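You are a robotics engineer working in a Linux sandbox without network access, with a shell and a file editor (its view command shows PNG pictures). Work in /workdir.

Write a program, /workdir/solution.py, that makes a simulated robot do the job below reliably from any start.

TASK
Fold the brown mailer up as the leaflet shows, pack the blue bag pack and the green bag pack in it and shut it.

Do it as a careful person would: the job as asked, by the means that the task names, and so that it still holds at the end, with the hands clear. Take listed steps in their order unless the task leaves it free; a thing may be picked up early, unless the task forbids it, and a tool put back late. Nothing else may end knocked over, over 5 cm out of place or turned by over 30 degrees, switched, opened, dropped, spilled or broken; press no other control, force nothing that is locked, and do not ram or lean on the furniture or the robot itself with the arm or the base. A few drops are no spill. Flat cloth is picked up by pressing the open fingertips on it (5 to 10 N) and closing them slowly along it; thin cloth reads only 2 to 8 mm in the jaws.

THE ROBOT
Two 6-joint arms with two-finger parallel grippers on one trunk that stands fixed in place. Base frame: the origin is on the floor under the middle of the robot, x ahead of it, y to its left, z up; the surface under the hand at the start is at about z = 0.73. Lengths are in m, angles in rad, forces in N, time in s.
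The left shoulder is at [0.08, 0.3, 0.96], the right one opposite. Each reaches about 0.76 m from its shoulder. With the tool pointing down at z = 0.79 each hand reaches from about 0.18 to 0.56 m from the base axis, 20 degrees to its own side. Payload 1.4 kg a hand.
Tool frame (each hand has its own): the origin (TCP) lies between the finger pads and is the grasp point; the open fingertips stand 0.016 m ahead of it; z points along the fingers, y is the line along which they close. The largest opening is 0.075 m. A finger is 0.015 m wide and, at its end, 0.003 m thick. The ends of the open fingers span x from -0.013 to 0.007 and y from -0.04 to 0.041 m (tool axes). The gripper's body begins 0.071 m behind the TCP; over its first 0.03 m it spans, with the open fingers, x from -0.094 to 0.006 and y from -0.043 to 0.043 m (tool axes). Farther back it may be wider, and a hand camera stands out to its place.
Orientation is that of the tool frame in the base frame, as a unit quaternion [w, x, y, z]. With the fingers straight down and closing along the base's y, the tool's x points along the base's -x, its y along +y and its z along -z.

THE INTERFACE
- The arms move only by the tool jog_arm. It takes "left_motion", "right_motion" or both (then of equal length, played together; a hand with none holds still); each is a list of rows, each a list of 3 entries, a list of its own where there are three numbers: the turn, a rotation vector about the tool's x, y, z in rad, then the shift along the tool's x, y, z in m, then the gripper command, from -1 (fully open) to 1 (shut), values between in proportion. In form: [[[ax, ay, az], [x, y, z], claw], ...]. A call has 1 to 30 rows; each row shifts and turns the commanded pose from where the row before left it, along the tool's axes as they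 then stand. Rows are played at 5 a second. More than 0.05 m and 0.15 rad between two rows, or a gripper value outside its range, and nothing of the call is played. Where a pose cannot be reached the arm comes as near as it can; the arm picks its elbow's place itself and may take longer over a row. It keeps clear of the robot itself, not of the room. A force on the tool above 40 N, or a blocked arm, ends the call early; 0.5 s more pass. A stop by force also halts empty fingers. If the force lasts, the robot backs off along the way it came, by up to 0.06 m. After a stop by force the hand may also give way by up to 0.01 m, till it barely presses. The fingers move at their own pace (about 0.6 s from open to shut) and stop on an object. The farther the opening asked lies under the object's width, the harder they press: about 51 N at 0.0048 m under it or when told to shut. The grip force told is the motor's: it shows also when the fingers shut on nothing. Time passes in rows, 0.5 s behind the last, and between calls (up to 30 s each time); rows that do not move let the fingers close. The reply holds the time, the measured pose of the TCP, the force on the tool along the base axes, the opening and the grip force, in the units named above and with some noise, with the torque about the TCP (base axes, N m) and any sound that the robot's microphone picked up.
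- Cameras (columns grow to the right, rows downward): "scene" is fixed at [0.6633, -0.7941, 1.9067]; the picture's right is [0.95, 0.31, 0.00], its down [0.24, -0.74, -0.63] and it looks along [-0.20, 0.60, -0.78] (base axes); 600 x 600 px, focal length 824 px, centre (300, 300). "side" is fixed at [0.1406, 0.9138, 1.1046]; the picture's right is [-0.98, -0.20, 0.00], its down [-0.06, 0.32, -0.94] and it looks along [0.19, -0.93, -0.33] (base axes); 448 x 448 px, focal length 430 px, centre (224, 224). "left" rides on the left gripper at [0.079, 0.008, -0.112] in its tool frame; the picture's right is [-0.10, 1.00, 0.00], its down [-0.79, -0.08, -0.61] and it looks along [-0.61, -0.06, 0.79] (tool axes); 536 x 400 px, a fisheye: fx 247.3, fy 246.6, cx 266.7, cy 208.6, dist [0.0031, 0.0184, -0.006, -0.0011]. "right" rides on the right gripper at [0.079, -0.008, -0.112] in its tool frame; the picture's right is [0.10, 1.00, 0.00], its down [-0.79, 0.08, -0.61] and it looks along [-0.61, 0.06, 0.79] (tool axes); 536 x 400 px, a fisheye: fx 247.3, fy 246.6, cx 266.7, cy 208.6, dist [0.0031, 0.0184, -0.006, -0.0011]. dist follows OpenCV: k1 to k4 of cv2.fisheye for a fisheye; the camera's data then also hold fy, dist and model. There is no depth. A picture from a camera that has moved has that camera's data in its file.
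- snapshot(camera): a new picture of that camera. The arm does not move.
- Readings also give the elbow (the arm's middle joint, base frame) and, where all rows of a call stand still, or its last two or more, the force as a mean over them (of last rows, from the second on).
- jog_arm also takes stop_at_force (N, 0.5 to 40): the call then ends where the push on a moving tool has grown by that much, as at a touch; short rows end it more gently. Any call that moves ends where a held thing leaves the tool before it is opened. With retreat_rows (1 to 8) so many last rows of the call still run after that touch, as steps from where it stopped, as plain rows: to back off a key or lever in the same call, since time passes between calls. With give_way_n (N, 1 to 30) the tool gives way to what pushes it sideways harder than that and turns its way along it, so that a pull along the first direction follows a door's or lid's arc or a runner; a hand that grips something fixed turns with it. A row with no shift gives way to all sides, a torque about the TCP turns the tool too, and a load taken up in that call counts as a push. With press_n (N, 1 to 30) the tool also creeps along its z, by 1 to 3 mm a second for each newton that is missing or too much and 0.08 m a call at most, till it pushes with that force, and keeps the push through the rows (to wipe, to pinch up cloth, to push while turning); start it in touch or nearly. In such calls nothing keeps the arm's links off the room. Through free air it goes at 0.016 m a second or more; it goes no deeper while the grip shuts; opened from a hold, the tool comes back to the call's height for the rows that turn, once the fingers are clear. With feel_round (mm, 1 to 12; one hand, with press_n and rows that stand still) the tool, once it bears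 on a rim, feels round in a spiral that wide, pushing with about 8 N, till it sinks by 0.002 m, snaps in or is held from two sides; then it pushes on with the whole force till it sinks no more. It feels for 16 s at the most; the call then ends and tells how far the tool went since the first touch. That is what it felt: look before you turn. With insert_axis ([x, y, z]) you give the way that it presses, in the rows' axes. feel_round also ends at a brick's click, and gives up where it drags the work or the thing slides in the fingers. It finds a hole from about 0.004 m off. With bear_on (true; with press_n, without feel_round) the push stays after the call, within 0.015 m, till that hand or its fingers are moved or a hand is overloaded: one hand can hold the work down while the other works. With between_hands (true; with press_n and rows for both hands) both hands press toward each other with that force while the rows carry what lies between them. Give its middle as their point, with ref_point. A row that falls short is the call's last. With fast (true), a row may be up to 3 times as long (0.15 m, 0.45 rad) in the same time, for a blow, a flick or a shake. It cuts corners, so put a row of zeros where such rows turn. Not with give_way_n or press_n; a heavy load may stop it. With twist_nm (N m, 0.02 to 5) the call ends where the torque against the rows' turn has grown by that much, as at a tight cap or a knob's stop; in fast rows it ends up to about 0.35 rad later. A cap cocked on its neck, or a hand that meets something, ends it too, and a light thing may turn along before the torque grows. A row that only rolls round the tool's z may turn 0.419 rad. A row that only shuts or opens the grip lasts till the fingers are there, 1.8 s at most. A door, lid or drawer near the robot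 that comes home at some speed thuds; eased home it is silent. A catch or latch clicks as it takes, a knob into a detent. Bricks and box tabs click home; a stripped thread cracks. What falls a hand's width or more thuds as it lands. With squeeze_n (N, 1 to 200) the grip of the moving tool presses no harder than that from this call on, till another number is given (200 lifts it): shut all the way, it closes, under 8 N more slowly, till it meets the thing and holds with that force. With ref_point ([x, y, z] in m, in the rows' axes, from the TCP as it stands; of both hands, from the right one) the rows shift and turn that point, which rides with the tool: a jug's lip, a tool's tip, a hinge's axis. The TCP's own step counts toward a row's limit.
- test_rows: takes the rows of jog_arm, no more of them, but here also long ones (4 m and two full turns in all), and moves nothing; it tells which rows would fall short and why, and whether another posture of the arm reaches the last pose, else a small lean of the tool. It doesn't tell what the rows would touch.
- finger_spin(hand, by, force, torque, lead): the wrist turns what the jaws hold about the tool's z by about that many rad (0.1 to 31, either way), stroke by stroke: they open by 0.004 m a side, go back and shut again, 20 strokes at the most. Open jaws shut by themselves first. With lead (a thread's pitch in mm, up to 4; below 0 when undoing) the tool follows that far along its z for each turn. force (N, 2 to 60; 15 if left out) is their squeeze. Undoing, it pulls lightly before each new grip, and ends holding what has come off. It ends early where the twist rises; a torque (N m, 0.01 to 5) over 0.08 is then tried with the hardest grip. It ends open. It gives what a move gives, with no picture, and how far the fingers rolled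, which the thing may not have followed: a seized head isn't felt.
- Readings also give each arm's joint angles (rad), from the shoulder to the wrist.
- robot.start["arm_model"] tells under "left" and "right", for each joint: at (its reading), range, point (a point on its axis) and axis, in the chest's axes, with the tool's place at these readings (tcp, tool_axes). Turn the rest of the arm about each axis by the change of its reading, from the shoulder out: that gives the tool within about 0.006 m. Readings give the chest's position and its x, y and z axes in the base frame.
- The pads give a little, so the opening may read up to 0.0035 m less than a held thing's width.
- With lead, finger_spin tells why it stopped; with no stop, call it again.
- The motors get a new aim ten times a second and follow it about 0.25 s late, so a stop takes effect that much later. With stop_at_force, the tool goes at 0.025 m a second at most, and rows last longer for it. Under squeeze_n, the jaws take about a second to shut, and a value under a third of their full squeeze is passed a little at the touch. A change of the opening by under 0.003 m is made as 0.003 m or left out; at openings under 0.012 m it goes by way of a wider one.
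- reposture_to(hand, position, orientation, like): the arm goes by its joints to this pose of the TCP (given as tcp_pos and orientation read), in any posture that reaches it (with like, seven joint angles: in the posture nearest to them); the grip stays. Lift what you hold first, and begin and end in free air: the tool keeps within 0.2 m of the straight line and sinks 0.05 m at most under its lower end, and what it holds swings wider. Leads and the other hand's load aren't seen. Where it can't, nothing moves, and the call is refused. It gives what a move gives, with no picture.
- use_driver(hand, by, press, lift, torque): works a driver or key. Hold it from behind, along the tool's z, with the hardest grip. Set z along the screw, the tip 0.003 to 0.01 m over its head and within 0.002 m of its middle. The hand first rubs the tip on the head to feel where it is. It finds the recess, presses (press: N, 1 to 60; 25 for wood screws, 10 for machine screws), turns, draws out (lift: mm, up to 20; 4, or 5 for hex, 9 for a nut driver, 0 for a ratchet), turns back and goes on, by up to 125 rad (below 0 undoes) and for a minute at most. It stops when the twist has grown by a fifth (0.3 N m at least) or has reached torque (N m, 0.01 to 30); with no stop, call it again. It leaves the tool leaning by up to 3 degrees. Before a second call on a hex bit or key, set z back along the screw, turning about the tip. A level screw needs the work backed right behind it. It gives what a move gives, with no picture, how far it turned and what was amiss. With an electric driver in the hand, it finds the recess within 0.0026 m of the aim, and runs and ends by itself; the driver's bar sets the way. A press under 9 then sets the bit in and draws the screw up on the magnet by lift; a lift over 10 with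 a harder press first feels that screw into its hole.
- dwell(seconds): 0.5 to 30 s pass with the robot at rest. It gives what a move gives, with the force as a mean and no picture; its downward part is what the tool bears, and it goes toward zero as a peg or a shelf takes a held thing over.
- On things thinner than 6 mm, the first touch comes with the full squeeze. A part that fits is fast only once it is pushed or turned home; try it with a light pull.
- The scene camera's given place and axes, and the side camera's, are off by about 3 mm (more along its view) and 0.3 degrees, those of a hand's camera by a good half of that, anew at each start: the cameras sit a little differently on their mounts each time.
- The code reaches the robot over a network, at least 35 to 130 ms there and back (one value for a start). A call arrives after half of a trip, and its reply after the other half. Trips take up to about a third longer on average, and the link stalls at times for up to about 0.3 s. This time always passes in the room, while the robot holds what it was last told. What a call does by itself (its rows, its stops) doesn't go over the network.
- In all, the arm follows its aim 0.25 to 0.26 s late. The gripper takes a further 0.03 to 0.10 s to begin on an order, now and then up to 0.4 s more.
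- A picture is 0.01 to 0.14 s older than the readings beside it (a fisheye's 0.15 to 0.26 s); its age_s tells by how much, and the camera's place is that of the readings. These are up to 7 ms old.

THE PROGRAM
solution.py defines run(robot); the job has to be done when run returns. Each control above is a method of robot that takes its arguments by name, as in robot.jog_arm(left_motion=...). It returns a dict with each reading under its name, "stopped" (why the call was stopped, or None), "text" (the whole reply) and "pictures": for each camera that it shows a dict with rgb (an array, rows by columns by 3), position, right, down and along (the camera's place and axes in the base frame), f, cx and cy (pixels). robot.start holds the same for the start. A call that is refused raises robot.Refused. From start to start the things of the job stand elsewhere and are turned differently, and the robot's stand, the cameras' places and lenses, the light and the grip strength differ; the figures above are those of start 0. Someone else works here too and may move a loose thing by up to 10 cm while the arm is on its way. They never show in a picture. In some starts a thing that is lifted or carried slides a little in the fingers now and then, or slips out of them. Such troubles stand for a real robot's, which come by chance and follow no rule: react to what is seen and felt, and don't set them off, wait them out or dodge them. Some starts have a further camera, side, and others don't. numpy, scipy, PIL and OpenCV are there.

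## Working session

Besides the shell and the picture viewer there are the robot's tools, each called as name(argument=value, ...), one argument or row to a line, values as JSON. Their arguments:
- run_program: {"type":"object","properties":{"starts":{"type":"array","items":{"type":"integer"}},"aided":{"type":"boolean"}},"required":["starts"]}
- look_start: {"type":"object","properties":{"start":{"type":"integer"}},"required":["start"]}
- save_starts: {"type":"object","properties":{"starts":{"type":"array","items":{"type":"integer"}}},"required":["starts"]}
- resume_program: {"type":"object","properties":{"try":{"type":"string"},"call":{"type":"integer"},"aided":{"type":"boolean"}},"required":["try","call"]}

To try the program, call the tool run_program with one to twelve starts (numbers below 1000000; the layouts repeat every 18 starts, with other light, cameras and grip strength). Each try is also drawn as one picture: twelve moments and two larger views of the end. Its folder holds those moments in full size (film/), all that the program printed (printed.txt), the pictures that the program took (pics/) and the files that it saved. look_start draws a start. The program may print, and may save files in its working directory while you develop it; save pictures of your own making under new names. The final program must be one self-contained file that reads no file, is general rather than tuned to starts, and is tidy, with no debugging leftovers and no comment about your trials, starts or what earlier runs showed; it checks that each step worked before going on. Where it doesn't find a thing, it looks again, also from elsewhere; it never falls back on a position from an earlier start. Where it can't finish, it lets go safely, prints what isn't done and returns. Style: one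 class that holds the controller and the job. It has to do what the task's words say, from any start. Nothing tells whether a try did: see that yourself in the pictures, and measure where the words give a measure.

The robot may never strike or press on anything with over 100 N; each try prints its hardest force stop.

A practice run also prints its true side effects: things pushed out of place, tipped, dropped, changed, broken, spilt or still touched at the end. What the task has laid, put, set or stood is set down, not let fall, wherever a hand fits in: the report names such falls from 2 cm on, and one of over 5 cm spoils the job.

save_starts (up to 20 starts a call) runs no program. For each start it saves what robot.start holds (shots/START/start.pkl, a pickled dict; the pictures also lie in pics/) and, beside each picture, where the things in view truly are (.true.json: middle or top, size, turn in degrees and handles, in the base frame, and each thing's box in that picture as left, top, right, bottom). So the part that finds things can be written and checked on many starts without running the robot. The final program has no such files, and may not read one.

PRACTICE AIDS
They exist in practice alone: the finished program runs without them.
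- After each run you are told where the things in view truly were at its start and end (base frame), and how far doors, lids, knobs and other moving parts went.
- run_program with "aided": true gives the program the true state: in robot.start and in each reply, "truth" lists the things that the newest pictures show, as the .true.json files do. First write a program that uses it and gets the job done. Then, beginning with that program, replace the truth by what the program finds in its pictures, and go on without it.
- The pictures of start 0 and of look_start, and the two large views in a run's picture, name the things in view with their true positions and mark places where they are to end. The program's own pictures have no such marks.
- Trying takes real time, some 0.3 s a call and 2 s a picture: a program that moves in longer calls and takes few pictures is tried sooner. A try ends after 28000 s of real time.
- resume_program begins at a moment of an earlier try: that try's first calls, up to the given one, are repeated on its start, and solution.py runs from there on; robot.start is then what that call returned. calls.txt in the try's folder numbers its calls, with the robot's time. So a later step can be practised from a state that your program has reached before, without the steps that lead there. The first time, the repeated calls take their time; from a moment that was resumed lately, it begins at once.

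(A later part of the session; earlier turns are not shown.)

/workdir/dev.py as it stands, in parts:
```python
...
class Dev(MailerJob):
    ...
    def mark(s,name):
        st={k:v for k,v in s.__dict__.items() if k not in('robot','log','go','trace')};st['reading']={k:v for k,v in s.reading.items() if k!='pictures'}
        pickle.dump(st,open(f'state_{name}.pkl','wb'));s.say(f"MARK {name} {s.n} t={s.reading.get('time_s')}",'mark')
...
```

View /workdir/slip107.png

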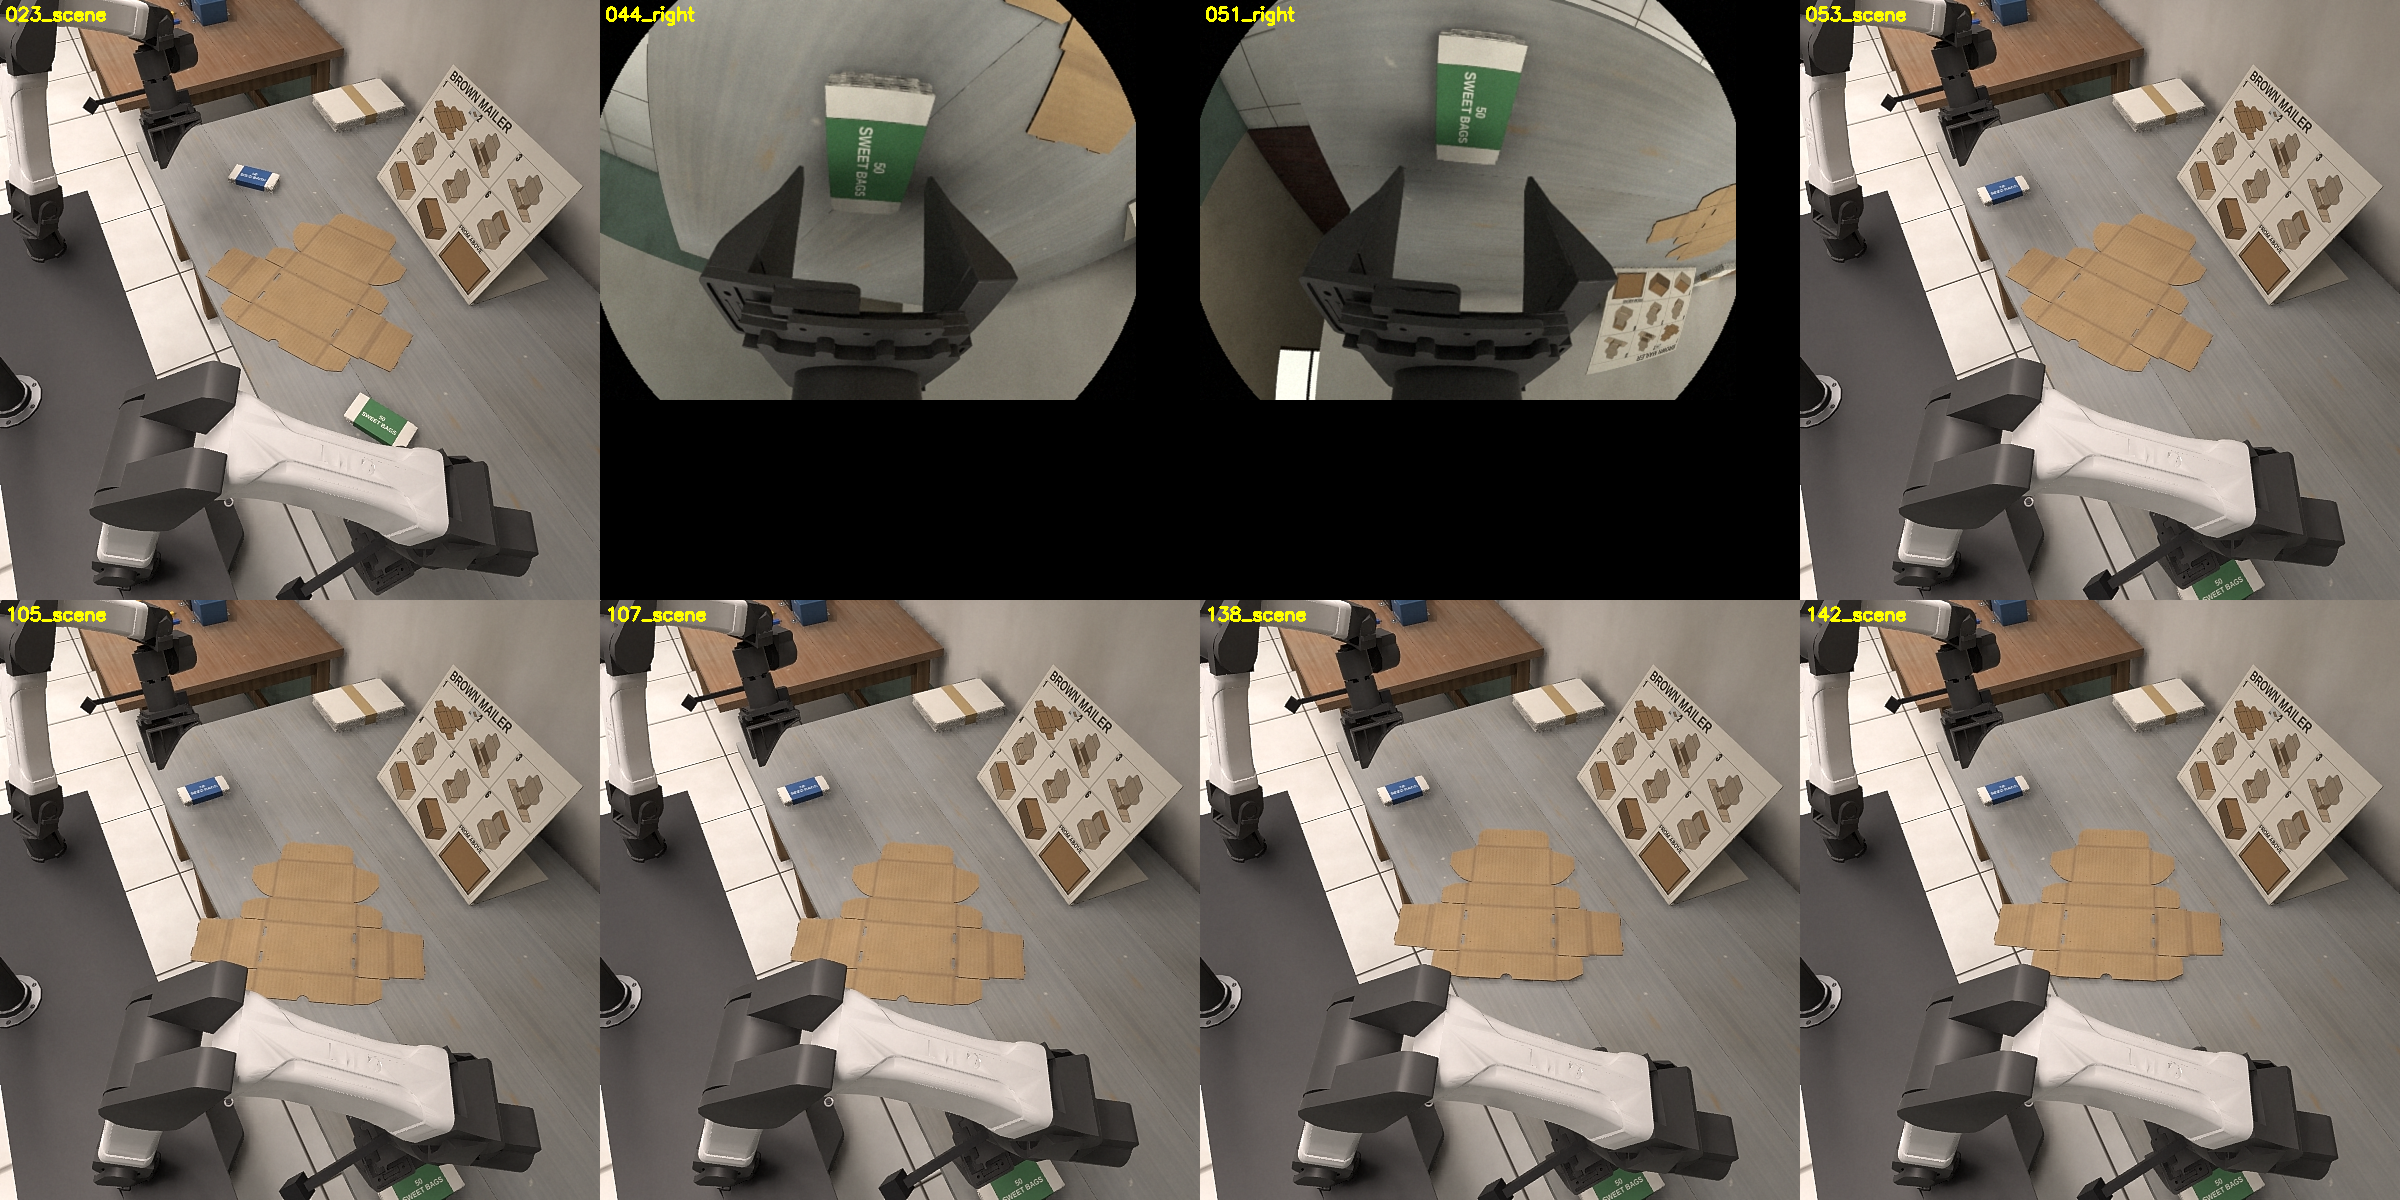

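```bash
cd /workdir && sed -n 700,832p final_solution.py; echo ......; sed -n 900,1130p final_solution.py
```

```text
            step, turns = 1.5, near[2] + np.arange(-20, 21, 2)
            grid = plan_grid(step, -130, 130, 130, top) + [*near[:2], 0]
        strength = self.plan_view(view, grid, view.tint) @ PACK_TINT[name]
        least = max(0.035, 0.55 * np.percentile(np.nan_to_num(strength), 98))
        colour = np.nan_to_num(np.clip((strength - least) / 0.015, -1, 1))
        white = np.nan_to_num(np.clip(self.plan_view(view, grid, np.log(view.light)) / 0.3, -1, 1))
        x, y, _ = np.abs(np.moveaxis(plan_grid(step, -72, 73, 72), -1, 0))
        band, ring, ends = (x < 38) & (y < half), (x < 46) & (y < half + 7.5), (x > 40) & (x < 56) & (y < half - 1.5)
        return self.search(grid, [(colour, band * 2.0 - ring), (white, ends * 0.7)], turns)

    def fit_camera(self, view, reaches):
        """The view as it must have been taken for the mailer to lie at its known place."""
        def scene(x):
            turn, moved = rot(x[3:] * DEG), SimpleNamespace(**vars(view))
            moved.origin, moved.axes = view.origin + x[:3], turn @ view.axes
            return [moved], self.place, self.angle

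        x, share, count = self.fit_outline(scene, np.array([15, 15, 10, 4, 4, 4.0]), reaches)
        return scene(x)[0][0], share, count

    def look(self, unknown=()):
        """Measure where the mailer is and how its loose panels stand.

        `unknown` names further panels, each with the fold up to which it may have come."""
        loose = list(dict.fromkeys([*unknown, *self.loose]))

        def fits(place):
            angles = dict(self.angle)
            rough = self.fit_place(views, place, angles, (14, 10, 7))[0]
            for name in unknown:
                angles.update(self.search_fold(views, rough, angles, name, unknown[name]))
            starts = [{**angles, name: angles[name] + change} for name in loose[:2] for change in (-7, 7)]
            return [self.fit_place(views, place, start, (14, 10, 7, 5, 3, 2, 2), loose) for start in [angles] + starts]

        hands = [hand for hand in NAME if hand != self.holder]
        for ahead in (310, 400, 250):
            self.park(*hands, ahead=ahead)
            views = [self.picture(camera) for camera in ['scene'] + [NAME[hand] for hand in hands]]
            found = fits(self.place)
            if max(fit[2] for fit in found) < 0.75:
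                found += fits(self.search_near(views))
            best = max(fit[2] for fit in found)
            place, angles, share, count = next(fit for fit in found if fit[2] > best - 0.03)
            if share > 0.42 and count > 60:
                self.place, self.angle = place, angles
                return
        raise Trouble('the mailer is not seen')

    # ---------------------------------------------------------------------- survey

    def find_room(self, views):
        """How far ahead the leaflet stands, from the brown drawings on it; sets the working depth."""
        grid = plan_grid(4, self.place[0], 1000, 400)
        on_blank = flat_shape((grid - [*self.place[:2], 0]) @ spin(self.place[2]), 25)
        brown = cv2.erode(np.uint8(self.card_map(views, grid) > 0.5), np.ones((3, 3))) & ~on_blank
        rows = np.flatnonzero(np.cumsum(brown.sum(1)) > 12)
        self.limit = grid[rows[0], 0, 0] - 20 if len(rows) else self.blank_middle()[0] + 260
        self.depth = float(np.interp(self.limit, (640, 690, 800, 840), (400, 435, 435, 465)))

    def blank_middle(self):
        return self.place[:2] + spin(self.place[2])[:2] @ BLANK_MIDDLE

    def find_blank(self):
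        """Set the flat blank's place from new pictures; while an arm hides it, swing that arm elsewhere and look again."""
        views = [self.picture('scene')]
        hand = LEFT if views[0].origin[1] > 0 else RIGHT
        poses = [self.free((x, hand * y, 230), (hand * heel,))
                 for x, y, heel in ((180, 110, -62), (300, 250, 0), (180, 510, 65))]
        while True:
            place, _, share, count = self.fit_place(views, self.search_flat(views), self.angle, (8, 5, 3, 2, 2))
            if share > 0.6 and count > 125:
                break
            if not poses:
                raise Trouble('the flat mailer is not found')
            self.go({hand: poses.pop(0)}, rest=3)
            views.append(self.picture('scene'))
        if len(views) > 1:
            self.park(hand)
        self.place = place
        return views

    def calibrate(self, hand, turns):
        """Learn an arm's errors from pictures of the blank, taken with the hand in several attitudes."""
        x, y = self.blank_middle()
        x, y = np.clip(x - 20, 340, self.limit - 190), y + hand * 30
        azimuth = np.arctan2(y - hand * 300, x - 80) / DEG

        def pose(heel, roll, pitch):
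            legs = [self.free(np.array([x, y, 100]) - back * spin(azimuth)[:, 0],
                              (azimuth + hand * heel * share, hand * roll * share, pitch), 75)
                    for share in (1, 0.8, 0.6, 0.4) for back in (0, 40, 80, 120, 160)]
            return next((leg for leg in legs if self.ease(hand, leg) > 0.15), legs[-1])

        self.sightings[hand] = []
        for turn in turns + [None]:
            self.go({hand: pose(*turn) if turn else self.aside(hand)}, rest=4)
            view = self.picture(NAME[hand])
            seen, share, count = self.fit_camera(view, (24, 17, 12, 8, 5, 3, 2, 2)[2 * (len(self.sightings[hand]) > 1):])
            if share > 0.6 and count > 60:
                self.sightings[hand].append((view.arm, seen.origin, seen.axes))
                self.refit_arm(hand)
        return len(self.sightings[hand]) > 0.75 * len(turns)

    def refit_arm(self, hand):
        """Fit the arm's errors to its sightings; straight ahead of its shoulder it reads nearly true."""
        ahead = np.array([0.4, hand * 0.3, 0.85])
        q = self.unchain(self.links[hand], ahead, DOWN)

        def misses(error):
            parts = [(error - ERROR_MEAN) / ERROR_SPREAD, (self.true_pose(hand, q, error)[0] - ahead) / 0.004]
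            for arm, origin, axes in self.sightings[hand]:
                p, R = self.camera_pose(*arm, error)
                parts += [(p - origin) / 0.7, rotvec(R @ axes.T) / (0.2 * DEG)]
            return np.concatenate(parts)

        for _ in range(2):
            miss, slope = jacobian(misses, self.error[hand], ERROR_SPREAD)
            self.error[hand] = self.error[hand] - ERROR_SPREAD * np.linalg.lstsq(slope, miss, rcond=None)[0]

    def calibrate_arms(self, turns):
        """Calibrate both arms against the scene camera; repeat it if the blank was moved meanwhile."""
        for _ in range(3):
            before = self.place
            good = [self.calibrate(hand, turns) for hand in NAME]
            self.find_blank()
            if all(good) and np.abs(self.place - before).max() < 2:
                return
        raise Trouble('the hand cameras do not agree with the scene camera')

    def survey(self):
        self.park(LEFT, RIGHT)
        self.find_room(self.find_blank())
        self.calibrate_arms(SURVEY_TURNS[:3])
......
                        self.spot(top + 25 * across + [0, 0, 50], turn)]})

    def pack_grasp(self, hand, place):
        """How easily the jaws lie across a pack, and the best attitude for it."""
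        return max((min(0.25, *(self.ease(hand, self.spot((*place[:2], z), (heel, 0, pitch), 75)) for z in (4, 70))) -
                    abs(pitch + 20) / 300, (wrap(heel), 0, pitch))
                   for heel in (place[2], place[2] + 180) for pitch in (-30, -20, -5, 10))

    def grip_pack(self, name, hand, place):
        """Come down on a pack, looking at it on the way, and close the jaws on it.

        Returns the grip's place and attitude, and how far toward the hand's heel the pack's middle lies."""
        def sight(height, **more):
            point = np.r_[place[:2], height]
            self.go({hand: dict(self.spot(point, turn, 75), **more)}, rest=4)
            seen, score = self.search_pack(name, self.picture(NAME[hand]), place)
            return seen, score, point - self.where(hand)[0]

        for _ in range(6):
            ease, turn = self.pack_grasp(hand, place)
            if ease < 0.08:
                self.shove_pack(hand, place)
                place = self.find_pack(name, hand)
                continue
            seen, score, _ = sight(70, swing=True, pace=0.035)
            if score < 0.58 or np.hypot(*(seen - place)[:2]) > 20:
                place = seen if score >= 0.58 else self.find_pack(name, hand)
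                continue
            place, turn = seen, (turn[0] + wrap(2 * (seen[2] - turn[0])) / 2, *turn[1:])
            seen, score, miss = sight(32, pace=0.01)
            point = np.r_[place[:2] + np.clip(miss[:2], -12, 12), 0]
            if score > 0.4 and np.hypot(*(seen - place)[:2]) < 12:
                self.go({hand: self.spot(point + [0, 0, 5], turn, pace=6)}, rest=2)
                if self.where(hand)[0][2] < 12:
                    self.go({hand: self.spot(point + [0, 0, 5], turn, 0, rows=7)}, squeeze_n=10)
                    if 50 < self.read_width(hand) < 60:
                        return point, turn, (seen - self.where(hand)[0])[:2] @ spin(turn[0])[:2, 0]
            self.go({hand: [self.spot(*self.where(hand), 75, rows=4), self.spot(point + [0, 0, 70], turn)]}, squeeze_n=200)
        raise Trouble(f'the {name} pack cannot be gripped')

    def shove_pack(self, hand, place):
        """Slide a pack that lies too near or too far for a grip toward an easy place, with the fingertips on it."""
        top, way = np.r_[place[:2], 17], np.r_[(400, hand * 330) - place[:2], 0]
        way /= np.linalg.norm(way)
        heel = np.arctan2(place[1] - hand * 300, place[0] - 80) / DEG
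        turn = max(((heel + swerve, 0, pitch) for swerve in (0, -70, 70) for pitch in (-40, -10, 15)),
                   key=lambda turn: min(self.ease(hand, self.spot(top + [0, 0, z], turn, 0)) for z in (0, 40)))
        self.go({hand: self.free(top + [0, 0, 40], turn, 0)})
        self.go({hand: [self.spot(top, turn, pace=7), self.spot(top, turn, push=(0, 0, -5), rows=3),
                        self.spot(top + 70 * way, turn, push=2 * way - [0, 0, 5], pace=10),
                        self.spot(top + 70 * way + [0, 0, 60], turn)]})

    def move_pack_aside(self, name, hand):
        """Lay a pack well to the side, where the folding does not reach it and a hand takes it easily."""
        place = self.find_pack(name, hand)
        hand = LEFT if place[1] > 0 else RIGHT
        goal = np.array([self.depth - 25, hand * 470, 0])
        if any(np.hypot(*(goal - at)[:2]) < 130 for other, at in self.packs.items() if other != name):
            goal += [120, -hand * 40, 0]
        for _ in range(4):
            if abs(place[1]) > 400 and place[0] < goal[0] + 60 and self.pack_grasp(hand, place)[0] > 0.2:
                self.packs[name] = place
                return
            point, turn, _ = self.grip_pack(name, hand, place)
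            final = (0, 0, turn[2])
            self.go({hand: [self.spot(point + [0, 0, 15], turn), self.spot(goal + [0, 0, 15], final),
                            self.spot(goal + [0, 0, 4], final, pace=7)]}, rest=1)
            self.go({hand: [self.spot(goal + [0, 0, 4], final, 75, rows=4), self.spot(goal + [0, 0, 70], final)]},
                    rest=3, squeeze_n=200)
            place, score = self.search_pack(name, self.picture(NAME[hand]), goal * [1, 1, 0])
            if score < 0.58:
                place = self.find_pack(name, hand)
        raise Trouble(f'the {name} pack cannot be moved aside')

    # -------------------------------------------------------- front and back walls

    def on_wall(self, crease, along, radius, slope, lean, width=0, press=0, moment=0, bend=0, **more):
        """Jaws on a wall whose crease lies at X = crease and which rises at `slope` from -X, or on its ear, bent by `bend`.

        `press` keeps the crease on the table while `moment` bends the wall over the base."""
        up = np.array([-np.cos(slope * DEG), 0, np.sin(slope * DEG)])
        ear = rot(up * bend * DEG)
        through = (crease - np.sign(crease) * 1000 * moment / max(press, 1), np.clip(along, -75, 75), 0)
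        return self.leg((crease, 90, 1.5) + radius * up + (along - 90) * ear[:, 1], ear @ attitude(-90, 90 - slope, -lean),
                        width, push=(0, 0, -press), at=through, **more)

    def check_grip(self, hand, what):
        if not 1 < self.read_width(hand) < 9:
            raise Trouble(f'the {what} is not in the jaws')

    def take_front_wall(self, hand, along):
        def jaws(radius, width, **more):
            return self.on_wall(-54, along + (radius - 32) * np.tan(30 * DEG), radius,
                                self.angle['front'], 30, width, **more)

        self.go({hand: dict(jaws(110, 56), swing=True)})
        self.go({hand: [jaws(75, 56), jaws(48, 56 if self.angle['front'] > 60 else 36, pace=10), jaws(44, 30, rows=2),
                        jaws(32, 26, pace=7), jaws(32, 0, rows=4)]})
        self.check_grip(hand, 'front wall')
        self.holder, self.held_place = hand, self.place

    def slide(self, hand, grip, place, lift=0):
        """Slide the mailer to `place`; `grip` gives the holding hand's leg for a lift and a place."""
        change = np.subtract(place, self.held_place)
        count = int(max(np.hypot(*change[:2]) / 30, abs(change[2]) / 8)) + 1
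        self.go({hand: [grip(lift, place=self.held_place + change * i / count) for i in range(count + 1)] +
                       [grip(0, place=place, rows=2)]})
        self.place = self.held_place = np.array(place, float)

    def carry(self, along, slope, place, lift=4):
        """Slide the mailer to `place` by its front wall."""
        self.slide(self.holder, lambda up, **more: self.on_wall(-54, along, 32 + up, slope, 30, **more), place, lift)

    def start_front_wall(self):
        """One hand pinches the flat wall's edge up a little, the other slips under and folds it."""
        self.align_blank()
        lifter, folder = self.mirror, -self.mirror
        inset = (-42, -42, -43.5, -40.5, -45)[self.attempt]

        def lift(roll, width, push=(0, 0, 0), height=6, rows=3):
            return self.leg((inset, 45, height), (-90, roll, -12), width, fingertip(1, max(width, 70)), push, rows=rows)

        def wedge(x, height=3.5, **more):
            return self.leg((x, -66, height), (-90, 66, 0), 26, fingertip(-1, 24), **more)

        def fold(slope, lift=0, width=0, **more):
            return self.on_wall(-54, -66, 41 + lift, slope, 0, width, **more)

        self.go({lifter: dict(lift(2, 75, height=70, rows=None), swing=True), folder: dict(wedge(-150, 70), swing=True)})
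        for tilt in (1.5, 2.5, 1):
            self.go({lifter: [lift(tilt, 75, height=20), lift(tilt, 75, rows=4)],
                     folder: [wedge(-140, 22, rows=3), wedge(-135, 12, rows=3)]})
            self.go({lifter: lift(tilt, 75, (0, 0, -17), rows=4)})
            self.go({lifter: lift(tilt, 54, (2, 0, -17), rows=5)}, squeeze_n=10)
            self.go({lifter: lift(-6, 54, (2, 0, -17), rows=5)})
            self.go({lifter: lift(-8, 54, (2, 0, -17), rows=1), folder: wedge(-130, push=(0, 0, -2), rows=4)})
            if self.reading[NAME[lifter] + '_finger_force'] > 2:
                break
            self.go({lifter: [lift(0, 54, rows=4), lift(0, 75, rows=4)]}, squeeze_n=200)
        else:
            raise Trouble('the edge of the front wall is not pinched')
        self.go({folder: wedge(-93, push=(1.8, 0, -2), rows=5)})
        self.go({lifter: lift(-8, 75, (0, 0, -16), rows=4)}, squeeze_n=200)
        self.go({folder: [self.leg((-92.5, -66, 15.5), (-90, 66, 0), width, rows=3) for width in (8, 0)]}, rest=2)
        self.check_grip(folder, 'front wall')
        self.go({folder: fold(28, press=6, moment=0.35, rows=3)})
        self.go({lifter: [lift(-6, 75), lift(-15, 75, height=70, rows=None), self.aside(lifter)]})
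        self.go({folder: [fold(slope, press=7, moment=0.35) for slope in (45, 60, 75, 90)]})
        self.wait(8)
        self.go({folder: [fold(70, press=4, moment=0.2), fold(50)]})
        self.held_place = self.place
        self.slide(folder, lambda up, **more: fold(50, up, **more), (self.depth, -self.mirror * 30, self.mirror * 90), 4)
        self.go({folder: [fold(50, 0, 24, rows=3), fold(50, 59, 24)]})

    def turn_blank(self, y, turn):
        """Hold the front wall from the side away from the lid, and slide the mailer round."""
        if not self.holder:
            self.take_front_wall(-self.mirror, -25)
        self.carry(-25, self.angle['front'], (self.depth, self.mirror * y, self.mirror * turn))

    def start_back_wall(self):
        """One hand keeps the back wall flat while the other swings the base up by the front wall."""
        def swung(angle, pull=4.0):
            a, slope = angle * DEG, 50 + angle * 0.6
            hinge = np.array([54 - 108 * np.cos(a), -25, 1.5 + 108 * np.sin(a)])
            point = hinge + 32 * np.array([-np.cos(slope * DEG), 0, np.sin(slope * DEG)])
            return self.leg(point, (-90, 90 - slope, -30), 0, push=pull * np.array([np.sin(a), 0, np.cos(a)]), at=hinge)

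        def press(back, force=0, **more):
            return self.leg((70 + 0.65 * back, -20, 4 + back), (-90, -33, 0), 0, push=(0, 0, -force), **more)

        self.turn_blank(-70, 103)
        holder, presser = self.holder, -self.holder
        self.go({presser: [dict(press(80), swing=True), press(15), press(0, rows=3), press(0, 18, rows=5)]})
        self.go({holder: [swung(angle) for angle in range(10, 81, 10)]})
        self.wait(25)
        self.go({holder: [swung(angle, (angle - 40) / 10) for angle in range(70, 39, -10)]})
        self.go({presser: [press(0, rows=3), press(80), self.aside(presser)]})
        self.go({holder: [swung(angle, 0) for angle in range(30, -1, -10)]})
        self.check_grip(holder, 'front wall')

    def stand_front_wall(self):
        """Bend the front wall far over the base, so that it springs back to upright."""
        def fold(slope, press):
            return self.on_wall(-54, -25, 32, slope, 30, press=press, moment=press * 0.055)

        if not self.holder:
            self.turn_blank(-70, 103)
        self.go({self.holder: [fold(slope, 8) for slope in range(67, 148, 10)]})
        self.wait(25)
        self.go({self.holder: [fold(135, 6), fold(120, 4), fold(105, 2), fold(90, 0)]})
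        self.check_grip(self.holder, 'front wall')
        self.angle['front'] = 87
        self.turn_blank(-100, 40)
        self.look()

    def stand_back_wall(self):
        """Do the same with the back wall, holding it by an ear."""
        folder = self.mirror

        def fold(angle, width=0, back=0, press=0, **more):
            return self.on_wall(54, 121 + back * np.sin(56 * DEG), 34 + back * np.cos(56 * DEG), 180 - angle, 56,
                                width, press, press * 0.055, np.interp(angle, (115, 155), (0, -24)), **more)

        if not self.holder and self.angle['back'] < 65:
            self.turn_blank(-100, 40)
            self.look()
        start = self.angle['back']
        self.go({folder: [dict(fold(start, 50, 110), swing=True), fold(start, 50, 50), fold(start, 40, pace=10),
                          fold(start, rows=5)]})
        self.check_grip(folder, 'back ear')
        if self.holder:
            self.go({self.holder: [self.on_wall(-54, along, radius, 70, 30, width, rows=4, place=self.held_place)
                                   for along, radius, width in ((-25, 32, 0), (-25, 32, 30), (10, 95, 30))] +
                                  [self.aside(self.holder)]})
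        self.angle['front'] = 81
        self.holder, self.held_place = None, self.place
        self.go({folder: [fold(angle, press=8) for angle in (55, 65, 75)]})
        self.slide(folder, lambda _, **more: fold(72, **more), (min(self.depth, 430), -folder * 130, 0))
        self.go({folder: [fold(angle, press=8) for angle in range(89, 160, 10)]})
        self.wait(25)
        self.go({folder: [fold(145, press=7), fold(131, press=5), fold(117, press=3), fold(103, press=1), fold(89)]})
        self.slide(folder, lambda _, **more: fold(89, **more), (430, 0, 0))
        self.go({folder: [fold(89, 30, rows=4), fold(89, 30, 70)]})

    # --------------------------------------------------------- ears and side walls

    def front_grip(self, tip=0, press=14, lean=0):
        """The holder's leg, with the mailer tipped toward the holder's side or the front wall leaning out."""
        turn, pivot = rot([-tip * DEG, 0, 0]), np.array([0, 93, 0])
        point = pivot + turn @ ((-54 - 32 * np.sin(lean * DEG), 48, 33.5) - pivot)
```

```bash
cd /workdir && sed -n 1130,1500p final_solution.py
```

```text
        point = pivot + turn @ ((-54 - 32 * np.sin(lean * DEG), 48, 33.5) - pivot)
        return self.leg(point, turn @ attitude(-90, lean, -30), 0, push=(0, 0, -press),
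                        at=(-54, 93 if tip else 35, 0), rows=4, place=self.held_place, mirror=self.holder)

    def take_box(self, hand):
        """Have a hand grip the upright front wall on its own side."""
        if self.holder != hand:
            if self.place[2] * hand < -20:
                self.turn_box(-hand, 0, 0)
            if self.holder:
                self.release_box()
                self.look()
            self.mirror = hand
            self.go({hand: dict(self.on_wall(-80, 130, 140, 88, 25, 44), swing=True)})
            self.take_front_wall(hand, 48)
            self.angle['front'] = 89
        self.mirror = hand

    def release_box(self):
        def jaws(crease, along, radius, width, **more):
            return self.on_wall(crease, along, radius, 89, 30, width, place=self.held_place, mirror=hand, **more)

        hand, self.holder = self.holder, None
        self.go({hand: [jaws(-54, 48, 32, 0, rows=3), jaws(-54, 48, 32, 30, rows=4), jaws(-54, 70, 100, 30)]})
        if self.place[2] * hand > 30:
            self.go({hand: [self.free((275, hand * y, 170), (-hand * 90,)) for y in (-40, 120)]})
        else:
            self.go({hand: jaws(-80, 130, 140, 30)})

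    def hold_box(self, hand, ahead=430):
        """Have a hand keep the mailer pressed on the table, square to the robot, for the other to work on."""
        if self.holder != hand:
            self.take_box(hand)
            self.carry(48, 90, (ahead, 0, 0), lift=2)
            self.go({hand: self.front_grip()})
            self.look()
        self.mirror = -hand

    def turn_box(self, hand, y, turn, ahead=440):
        """Turn the mailer so that its lid stands out of a wrist's way, and let go of it."""
        goal = max(ahead, self.depth), hand * y, hand * turn
        if self.holder or (np.abs(self.place - goal) > (25, 50, 12)).any():
            self.take_box(hand)
            self.carry(48, 90, goal, lift=2)
            self.release_box()
            self.look()

    def fold_ear(self, hand, end):
        """Sweep an ear (end -1 front, +1 back) far inward with the shut fingertips.

        The back wall stands free, so its ear is pushed low and far out at first:
        else the wall leans in and the ear digs into the side flap."""
        start = (39, 34, 42, 31, 37)[self.attempt]
        radii, heights, pitch = ((start, 32), (13, 23), 30) if end > 0 else ((31, 31), (18, 18), 24)

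        def sweep(angle, clear=4, radius=None, height=None, force=0, **more):
            a, radius = angle * DEG, radius or np.interp(angle, (40, 85), radii)
            along, outward = np.array([-end * np.sin(a), np.cos(a), 0]), np.array([end * np.cos(a), np.sin(a), 0])
            point = (np.array([end * 55, 90, height or np.interp(angle, (40, 85), heights)]) +
                     radius * along + clear * outward)
            roll = np.interp(angle, (10, 110), (0, -30)) if end > 0 else 0
            return self.leg(point, (86, roll, pitch), 0, push=-force * outward, **more)

        self.hold_box(-hand)
        room = 34 + 45 / np.tan(self.angle['back'] * DEG) * (end > 0)
        self.go({hand: [dict(sweep(0, room, 80, 90), swing=True), sweep(0, room, 45, 30),
                        sweep(0, room - 8), sweep(0, 14)]})
        arc = [sweep(angle, force=1.2 + 0.6 * self.attempt) for angle in np.linspace(10, 152, 12)]
        self.go({hand: arc}, rest=2)
        if self.distance(hand, arc[-1]) > 17:
            raise Trouble('the ear does not give way')
        self.wait(25)
        self.go({hand: [sweep(120), sweep(90), sweep(90, 50, height=40), sweep(90, 90, height=90)]})

    def nudge_back_wall(self, hand):
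        """Push the back wall upright from behind, reaching in under the lid's wing."""
        def finger(x, out=0, **more):
            return self.leg((x, 74 + out, 30 + out / 2), (0, -67, -15), 0, **more)

        self.go({hand: [dict(finger(70, 110), swing=True), finger(88, 40), finger(88),
                        finger(57, push=(-1.5, 0, 0), pace=6)]}, rest=2)
        self.go({hand: [finger(75, rows=3), finger(65, 110)]})
        self.angle['back'] = 88
        self.look()

    def roll_side(self, hand):
        """Lift a side flap by its edge, stand it up, roll it over the ears and seat it.

        The front wall has to lean out a little meanwhile, or the side's top comes to rest on it.
        A front ear that stands out over the flap keeps it down, so that ear is bent again if the flap did not rise."""
        def finger(y, z, roll, pitch, width, force=(0, 0), **more):
            return self.leg((-10, y, z), (0, roll, pitch), width, fingertip(-1, width), push=(0, *force), **more)

        def lift(angle, force=1.0, **more):
            c, s = np.cos(angle * DEG), np.sin(angle * DEG)
            return finger(93 + 100 * c, 100 * s, np.interp(angle, (45, 90), (-45, -10)),
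                          np.interp(angle, (10, 60), (0, -36)), np.interp(angle, (60, 90), (0, 20)),
                          (-force * s, force * c), **more)

        def over(angle, radius=40, **more):
            c, s = np.cos(angle * DEG), np.sin(angle * DEG)
            y = 89 - radius * s + 2 * c
            width = np.clip(np.interp(angle, (90, 135), (108, 97)) - y, 12, 62)
            return finger(y, 60 + radius * c + 2 * s, np.interp(angle, (90, 160), (-10, 0)), -36, width,
                          (-2.5 * c, -2.5 * s), **more)

        def astride(angle, force=1.5):
            c, s = np.cos(angle * DEG), np.sin(angle * DEG)
            return self.leg((-10, 93 + 42 * c + 3 * s, 42 * s),
                            (0, max(angle - 112, -62), np.interp(angle, (40, 90), (-10, -36))),
                            66, fingertip(1, 66), push=(0, -force * s, force * c), pace=10)

        self.hold_box(-hand)
        if self.attempt == 1 and self.angle['outer', hand] < 40:
            self.fold_ear(hand, -1)
            self.look()
        for _ in range(2):
            if self.angle['back'] < 86:
                self.nudge_back_wall(hand)
        if self.angle['outer', hand] > 72:
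            self.go({hand: [dict(finger(150, 130, 0, -36, 38), swing=True), finger(72, 90, 0, -36, 38)]})
            return self.seat_side(hand)
        if self.angle['top', hand] + self.angle['inner', hand] > 60 and self.angle['outer', hand] > 30:
            self.go({hand: [dict(finger(150, 130, -62, -10, 66), swing=True), finger(150, 85, -62, -10, 66)] +
                           [astride(angle) for angle in (35, 50, 65, 78, 90)], -hand: self.front_grip(lean=LEAN)})
        else:
            self.go({-hand: [self.front_grip(0, 2), self.front_grip(9, 2)],
                     hand: [dict(finger(260, 70, -45, 0, 0), swing=True), finger(245, 12, -45, 0, 0)]})
            self.go({hand: lift(6, 0, pace=10)})
            self.go({-hand: self.front_grip(lean=LEAN), hand: lift(14, rows=4)})
            self.go({hand: [lift(angle) for angle in (25, 35, 45, 55, 67, 80, 92)] + [over(20)]})
            self.go({hand: [over(angle, pace=10) for angle in (35, 50, 65, 80, 95)]})
        self.go({hand: [over(angle, pace=10) for angle in (110, 125, 140, 155, 170)]})
        self.seat_side(hand)

    def seat_side(self, hand):
        """Squeeze the rolled side flat low down, then stroke it downward till its two tabs click."""
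        def jaws(height, width, press=0, **more):
            return self.leg((-10, 96, height), (0, 0, -36), width, fingertip(1, max(width, 10)), (0, 0, -press), **more)

        self.go({hand: [jaws(28, 38, rows=4), jaws(16, 38, rows=6), jaws(18, 0, rows=7)],
                 -hand: self.front_grip(lean=LEAN)}, squeeze_n=200)
        if not 5 < self.read_width(hand) < 17:
            raise Trouble('the rolled side is not in the jaws')
        stroke, squeeze = [jaws(18, 0, rows=2), jaws(10, 0, 15.5, rows=8), jaws(10, 0, 15.5, rows=2)], 8
        for lean in LEAN + np.array([0, 1, -1, 2, 0]):
            with suppress(Trouble):
                self.go({hand: stroke}, squeeze_n=squeeze)
            self.go({hand: jaws(14, 0, rows=4), -hand: self.front_grip(lean=lean * (self.clicks < 2))})
            if self.clicks >= 2:
                self.angle.update(side_folds(hand, SEATED))
                self.go({hand: [jaws(16, 28, rows=4), self.leg((-50, 91, 90), (0, 0, -36), 28)]}, squeeze_n=200)
                return
            stroke, squeeze = [jaws(10, 0, 17, rows=10), jaws(10, 0, 17, rows=15)], 14
            self.go({hand: [jaws(14, 16, rows=3), jaws(24, 16, rows=3), jaws(24, 0, rows=8)]}, squeeze_n=squeeze)
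        raise Trouble('the tabs do not click')

    # ------------------------------------------------------------- packing and lid

    def inside(self, x, y, z, width=None, **more):
        """A leg of the packing hand, with its jaws across the mailer."""
        return self.leg((x, y, z), (-90, 0, -20), width, **more)

    def face_packer(self, name):
        """Stand the mailer for the hand on a pack's side, so far out that the way round the lid stays over the table."""
        hand, out = LEFT if self.packs[name][1] > 0 else RIGHT, np.clip(self.limit - 700, 0, 95)
        self.turn_box(hand, 40 + out / 6, 50 + out / 20, 440 + out)
        self.mirror = hand
        return hand

    def reach_in(self, hand):
        self.go({hand: [dict(self.inside(-40, 200, 130, 61), swing=True), self.inside(-8, 82, 125)]})

    def reach_out(self, hand):
        self.go({hand: self.inside(-40, 200, 130)})
        self.look()

    def locate_pack(self, name, hand, top):
        """X and Y of a pack that lies flat in the mailer, or None."""
        self.go({hand: self.inside(-10, 0, 90, 61)}, rest=4, squeeze_n=200)
        place, score = self.search_pack(name, self.picture(NAME[hand]), self.place + [0, 0, 90], top)
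        offset = (self.frame()[0].T @ [*(place - self.place)[:2], 0])[:2]
        return offset if score > 0.55 and (np.abs(offset) < (35, 45)).all() else None

    def clear_rim(self, hand):
        """Feel for a pack that leans on the side wall, and lay it flat on the table."""
        self.go({hand: [self.inside(-8, 82, 112, 70), self.inside(-8, 82, 72, pace=7)]}, rest=1)
        self.go({hand: self.inside(-8, 82, 72, 0, rows=7)}, squeeze_n=10)
        self.go({hand: self.inside(-8, 82, 142, pace=12)})
        if self.read_width(hand) > 45:
            self.go({hand: [self.inside(-8, 82, 165), self.inside(-8, 220, 165), self.inside(60, 230, 100),
                            self.inside(200, 260, 8, pace=8)]}, rest=2)
            self.go({hand: [self.inside(200, 260, 8, 75, rows=4), self.inside(200, 260, 130)]}, squeeze_n=200)
            self.reach_in(hand)

    def slide_pack(self, hand, x, y, top):
        """Slide a pack toward the mailer's middle with the shut fingertips on it; on bare card it lags behind them."""
        start, lead = np.array([np.clip(x, -22, 2), y, top]), 1.5 if top < 30 else 0.9
        end = np.clip(start - lead * np.array([x + 2, y, 0]), (-30, -30, top), (4, 30, top))
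        push = 2 * (end - start) / (np.linalg.norm(end - start) + 1) - [0, 0, 4]
        self.go({hand: [self.inside(*start + [0, 0, 45], 0, rows=5), self.inside(*start, pace=7),
                        self.inside(*start, push=(0, 0, -4), rows=3), self.inside(*end, push=push, pace=5)]}, rest=2)
        self.go({hand: [self.inside(*end, rows=2), self.inside(-10, 0, 90)]})

    def centre_pack(self, name, hand, top):
        """Check that a pack lies flat in the mailer's middle, and slide it there if it does not."""
        for _ in range(6):
            offset = self.locate_pack(name, hand, top)
            if offset is None:
                break
            if (np.abs(offset) < (12, 9)).all():
                return self.reach_out(hand)
            self.slide_pack(hand, *offset, top)
            self.reach_out(hand)
            self.reach_in(hand)
        raise Trouble(f'the {name} pack is not seen in the middle of the mailer')

    def check_pack(self, name, hand):
        if self.read_width(hand) < 45:
            raise Trouble(f'the {name} pack has slipped from the jaws')

    def stow_pack(self, name, level):
        """Lay a pack lengthwise in the middle of the mailer, on `level` packs that are in it already."""
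        top, hand = 20 + 17 * level, self.face_packer(name)
        if self.attempt:
            self.reach_in(hand)
            self.clear_rim(hand)
            if self.locate_pack(name, hand, top) is not None:
                return self.centre_pack(name, hand, top)
            self.reach_out(hand)
            self.turn_box(hand, -70, 0)
            self.move_pack_aside(name, hand)
            self.park(LEFT, RIGHT)
            hand = self.face_packer(name)
        point, turn, middle = self.grip_pack(name, hand, self.packs[name])
        self.go({hand: [self.spot(point + [0, 0, 20], turn), self.inside(150, 230, 40),
                        self.inside(-8, 210, 80), self.inside(-8, middle, 80)]})
        self.check_pack(name, hand)
        self.go({hand: [self.inside(-4, middle, top + 5, pace=10), self.inside(-4, middle, top - 11, pace=8)]}, rest=2)
        self.check_pack(name, hand)
        self.go({hand: [self.inside(-4, middle, top - 11, 61, rows=4), self.inside(-4, middle, 50, pace=8)]}, squeeze_n=200)
        self.centre_pack(name, hand, top)

    def panel_point(self, name, point, **folds):
        R, t = panel_poses({**self.angle, **folds})[name]
        return R @ point + t

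    def fold_wing(self, hand):
        """Sweep a wing forward with one finger, then squeeze it toward the lid with the other behind.

        The lid gives way to the push, so the finger's arc is centred ahead of it at first."""
        def finger(y, ahead, width, force=(0, 0), turn=None, **more):
            point = self.panel_point('lid', (165, y, ahead))
            return self.leg(point, (turn or heel, 0, 43), width, fingertip(1, width), push=(*force, 0), **more)

        def comfort(turn):
            corners = (190, -25, 65), (125, -25, 65), (115, 37, 65), (45, 5, 0), (170, 40, 65)
            return min(0.1, *(self.slack(hand, self.posture(hand, finger(*corner, turn=turn))) for corner in corners))

        def sweep(angle, force=0, clear=3, **more):
            c, s, radius = np.cos(angle * DEG), np.sin(angle * DEG), np.interp(angle, (60, 90), (43, 40))
            ahead = radius * s - clear * c + np.interp(angle, (0, 25, 55, 90), (0, 10, 8, 0))
            width = np.clip(ahead + np.interp(angle, (100, 135), (25, 6)), 14, 70) if angle > 90 else 65
            return finger(82 + radius * c + clear * s, ahead, width, (-force * c, -force * s), **more)

        self.hold_box(-hand, 418)
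        heel = max((88, 90, 86, 92, 84, 95, 81, 98), key=comfort)
        self.go({hand: [dict(finger(190, -25, 65), swing=True), finger(125, -25, 65)]})
        self.go({hand: [sweep(0, pace=12), sweep(15, 1.5, pace=12)]})
        push = self.insist(hand, lambda force: sweep(32, force, rows=3), 3)
        self.go({hand: [sweep(angle, np.interp(angle, (60, 120, 150), (push, 2.5, 0)), pace=12)
                        for angle in range(45, 166, 15)] + [finger(45, 5, 0, rows=4)]}, rest=2)
        if not 4 < self.read_width(hand) < 12:
            raise Trouble('the wing and the lid are not in the jaws')
        self.wait(20)
        self.go({hand: [sweep(angle, rows=3) for angle in (160, 150, 135, 120, 105, 90)] +
                       [finger(125, 40, 65, pace=10), finger(170, 40, 65)]})

    def face_lid(self):
        """Stand the mailer with its front toward the right hand, as long as the lid leaves the front wall free."""
        if self.angle['lid'] < 15:
            self.turn_box(LEFT, -50, 100)
        self.mirror = LEFT

    def back_stop(self, gap, force=0, height=42, **more):
        """The left hand's shut fingertips behind the back wall."""
        return self.leg((58 + gap, 0, height), (-90, -66, -10), 0, push=(-force, 0, 0), **more)

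    def stop_approach(self):
        return [dict(self.back_stop(60, height=120), swing=True), self.back_stop(20), self.back_stop(0, pace=6)]

    def stop_retreat(self):
        return [self.back_stop(20, rows=3), self.back_stop(60, height=120)]

    def crease_tuck(self):
        """Grip the tuck flap from above and bend it forward, while the other hand backs the mailer."""
        def jaws(fold, radius=32, width=0, force=0, lid=0, **more):
            point = self.panel_point('tuck', (217.4 + radius, 10 + radius * np.tan(28 * DEG), 0), lid=lid, tuck=fold)
            turn = (-90, fold + lid + self.angle['back'] - 90, -28)
            return self.leg(point, turn, width, push=(force, 0, -force), at=(54, 15, 60), **more)

        def bend(*steps):
            self.go({RIGHT: [jaws(fold, force=force, lid=lid, rows=2) for fold, force, lid in steps],
                     LEFT: [self.back_stop(0, max(force - 1, 0), rows=2) for _, force, _ in steps]})
            return self.gap(RIGHT, jaws(steps[-1][0], lid=steps[-1][2]))

        self.face_lid()
        lid, tuck = self.angle['lid'], self.angle['tuck']
        self.go({RIGHT: [dict(jaws(tuck, 100, 50, lid=lid), swing=True), jaws(tuck, 65, 50, lid=lid),
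                         jaws(tuck, 32, 36, lid=lid, pace=8), jaws(tuck, lid=lid, rows=5)], LEFT: self.stop_approach()})
        self.check_grip(RIGHT, 'tuck flap')
        steps = np.c_[np.linspace(tuck, 94, 13), np.interp(range(13), (0, 4, 12), (0, 3.5 + lid / 15, 4.5 + lid / 15)),
                      np.interp(range(13), (0, 6, 12), (lid, -3, -9))][1:]
        for part in np.split(steps, 4):
            gap = bend(*part)
            if gap[2] > 14:
                raise Trouble('the tuck flap has slid in the jaws')
        self.wait(12)
        bend((80, 2, -5), (65, 1, 0), (52, 0, 0))
        self.go({RIGHT: [jaws(52, width=30, rows=4), jaws(52, 85, 30)], LEFT: self.stop_retreat()})

    def on_tuck(self, lid, tuck, reach, force=(0, 0), height=0, width=50, **more):
        """The right hand's front finger on the tuck flap, `reach` from its crease, pushing backward and down."""
        point = self.panel_point('tuck', (217.4 + reach, 0, -2.5), lid=lid, tuck=tuck) + [0, 0, height]
        return self.leg(point, (-90, min(lid / 2.6, 20), -35), width, fingertip(-1, 50), (force[0], 0, -force[1]), **more)

    def crease_lid(self):
        """Bend the lid forward by leaning on its tuck flap."""
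        self.face_lid()
        lid, tuck = self.angle['lid'], self.angle['tuck']
        self.go({RIGHT: [dict(self.on_tuck(lid, tuck, 27, height=35), swing=True), self.on_tuck(lid, tuck, 27, pace=8)]})
        self.go({RIGHT: [self.on_tuck(angle, tuck + min((angle - lid) / 2, 12), 24, (0, 2), pace=10)
                         for angle in np.linspace(lid, 50, 7)[1:]]})
        self.insist(RIGHT, lambda force: self.on_tuck(56, tuck + 12, 24, (0, force), rows=3), 2)
        self.wait(12)
        self.go({RIGHT: [self.on_tuck(48, tuck + 5, 24, rows=4), self.on_tuck(36, tuck, 24, width=70, rows=4),
                         self.on_tuck(30, tuck, 24, height=60, width=70)]})

    def tuck_lid(self):
        """Push the tuck flap in over the front wall, against the other hand; the rear finger presses the lid down."""
        def rear(x, z, roll, force=(0, 0), width=50, **more):
            return self.leg((x, 0, z), (-90, roll, -35), width, fingertip(1, 50), (force[0], 0, -force[1]), **more)

        self.face_lid()
        level, most = ((44, 6.5), (41, 7.3), (46, 6), (39, 8), (43, 7))[self.attempt]
        lid, tuck = self.angle['lid'], min(self.angle['tuck'], 80)
        self.go({RIGHT: [dict(self.on_tuck(lid, tuck, 35, height=35), swing=True), self.on_tuck(lid, tuck, 35, pace=8)],
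                 LEFT: self.stop_approach()})
        shares = np.arange(1, 7) / 6
        push = [self.on_tuck(np.interp(share, (0, 0.6), (lid, level)), tuck + share * (114 - tuck), 35,
                             (most * share, 1.5), rows=2) for share in shares]
        self.go({RIGHT: push, LEFT: [self.back_stop(0, max(most * share - 2, 0), rows=2) for share in shares]}, rest=1)
        for leg in [push[-1]] + [self.on_tuck(angle, 114, 35, (most, 2.5), rows=4) for angle in (54, 62, 69)]:
            self.go({RIGHT: leg})
            if not -22 < self.shortfall(RIGHT, leg) < 7:
                raise Trouble('the tuck flap does not pass inside the front wall')
        self.go({RIGHT: [rear(0, 79, 16, (0, 4), rows=4), rear(-15, 83, 10, (-2, 4), rows=4),
                         rear(-28, 82, 5, (-2, 5), rows=4), rear(-28, 64, 5, (0, 7), rows=5)],
                 LEFT: self.back_stop(0, rows=4)})
        self.wait(10)
        self.go({RIGHT: [rear(-28, 66, 5, rows=4), rear(-35, 150, 10, width=70)], LEFT: self.stop_retreat()})

    def press_lid(self):
        """Press the lid home and keep it there till its crease has set."""
        def press(lid, force, height=0, **more):
            point = self.panel_point('lid', (195, 0, -2.5), lid=lid) + [0, 0, height]
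            return self.leg(point, (-90, 10, -30), 0, push=(0, 0, -force), **more)

        lid = self.angle['lid']
        self.go({RIGHT: [dict(press(lid, 0, 50), swing=True), press(lid, 0, pace=8), press(max(lid, 80), 4, pace=6),
                         press(92, 8 + 2 * self.attempt, pace=6)]})
```

```bash
cd /workdir && grep -c "mark(" solution.py; ls runs | grep -E "^11[78]"; ls runs/118_start86 runs/118_start86/film; wc runs/118_start86/full.txt; grep -n -E "MARK|mark|Setback" runs/118_start86/full.txt | tail -30; cat whole.py
```

```text
0
117_start76
117_start77
117_start78
117_start79
117_start80
117_start81
117_start82
117_start83
117_start84
117_start85
117_start93
117_start95
118_start81
118_start86
118_start87
118_start88
118_start89
118_start90
118_start93
118_start95
runs/118_start86:
calls.txt
film
film.png
full.txt
log.pkl
pics
printed.txt
solution.py
state_blue.pkl
state_crease_lid.pkl
state_crease_tuck.pkl
state_fold_ear-1-1.pkl
state_fold_ear-11.pkl
state_fold_ear1-1.pkl
state_fold_ear11.pkl
state_fold_wing-1.pkl
state_fold_wing1.pkl
state_green.pkl
state_ready.pkl
state_roll_side-1.pkl
state_roll_side1.pkl
state_stand_back_wall.pkl
state_start_back_wall.pkl
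state_start_front_wall.pkl

runs/118_start86/film:
00_0s.png
01_81s.png
02_174s.png
03_339s.png
04_570s.png
05_680s.png
06_763s.png
07_924s.png
08_1009s.png
09_1068s.png
10_1203s.png
11_1303s.png
  171  3119 17274 runs/118_start86/full.txt
45:MARK ready 84 t=184.8
51:MARK start_front_wall 106 t=238.4
56:MARK start_back_wall 118 t=297.0
62:MARK stand_back_wall 139 t=404.8
67:MARK fold_ear1-1 154 t=464.6
70:MARK fold_ear11 161 t=508.8
76:MARK fold_ear-1-1 182 t=575.6
79:MARK fold_ear-11 189 t=621.8
89:MARK roll_side-1 210 t=668.1
100:MARK roll_side1 239 t=726.0
111:MARK blue 271 t=796.7
123:MARK green 307 t=880.5
129:MARK fold_wing1 325 t=924.0
136:MARK fold_wing-1 349 t=973.9
144:MARK crease_tuck 374 t=1032.8
148:MARK crease_lid 384 t=1067.7
import sys; sys.path.insert(0,'/workdir')
from dev import *
def f(d):
    d.QUIET=True
    d.work()
run=main(f)
```

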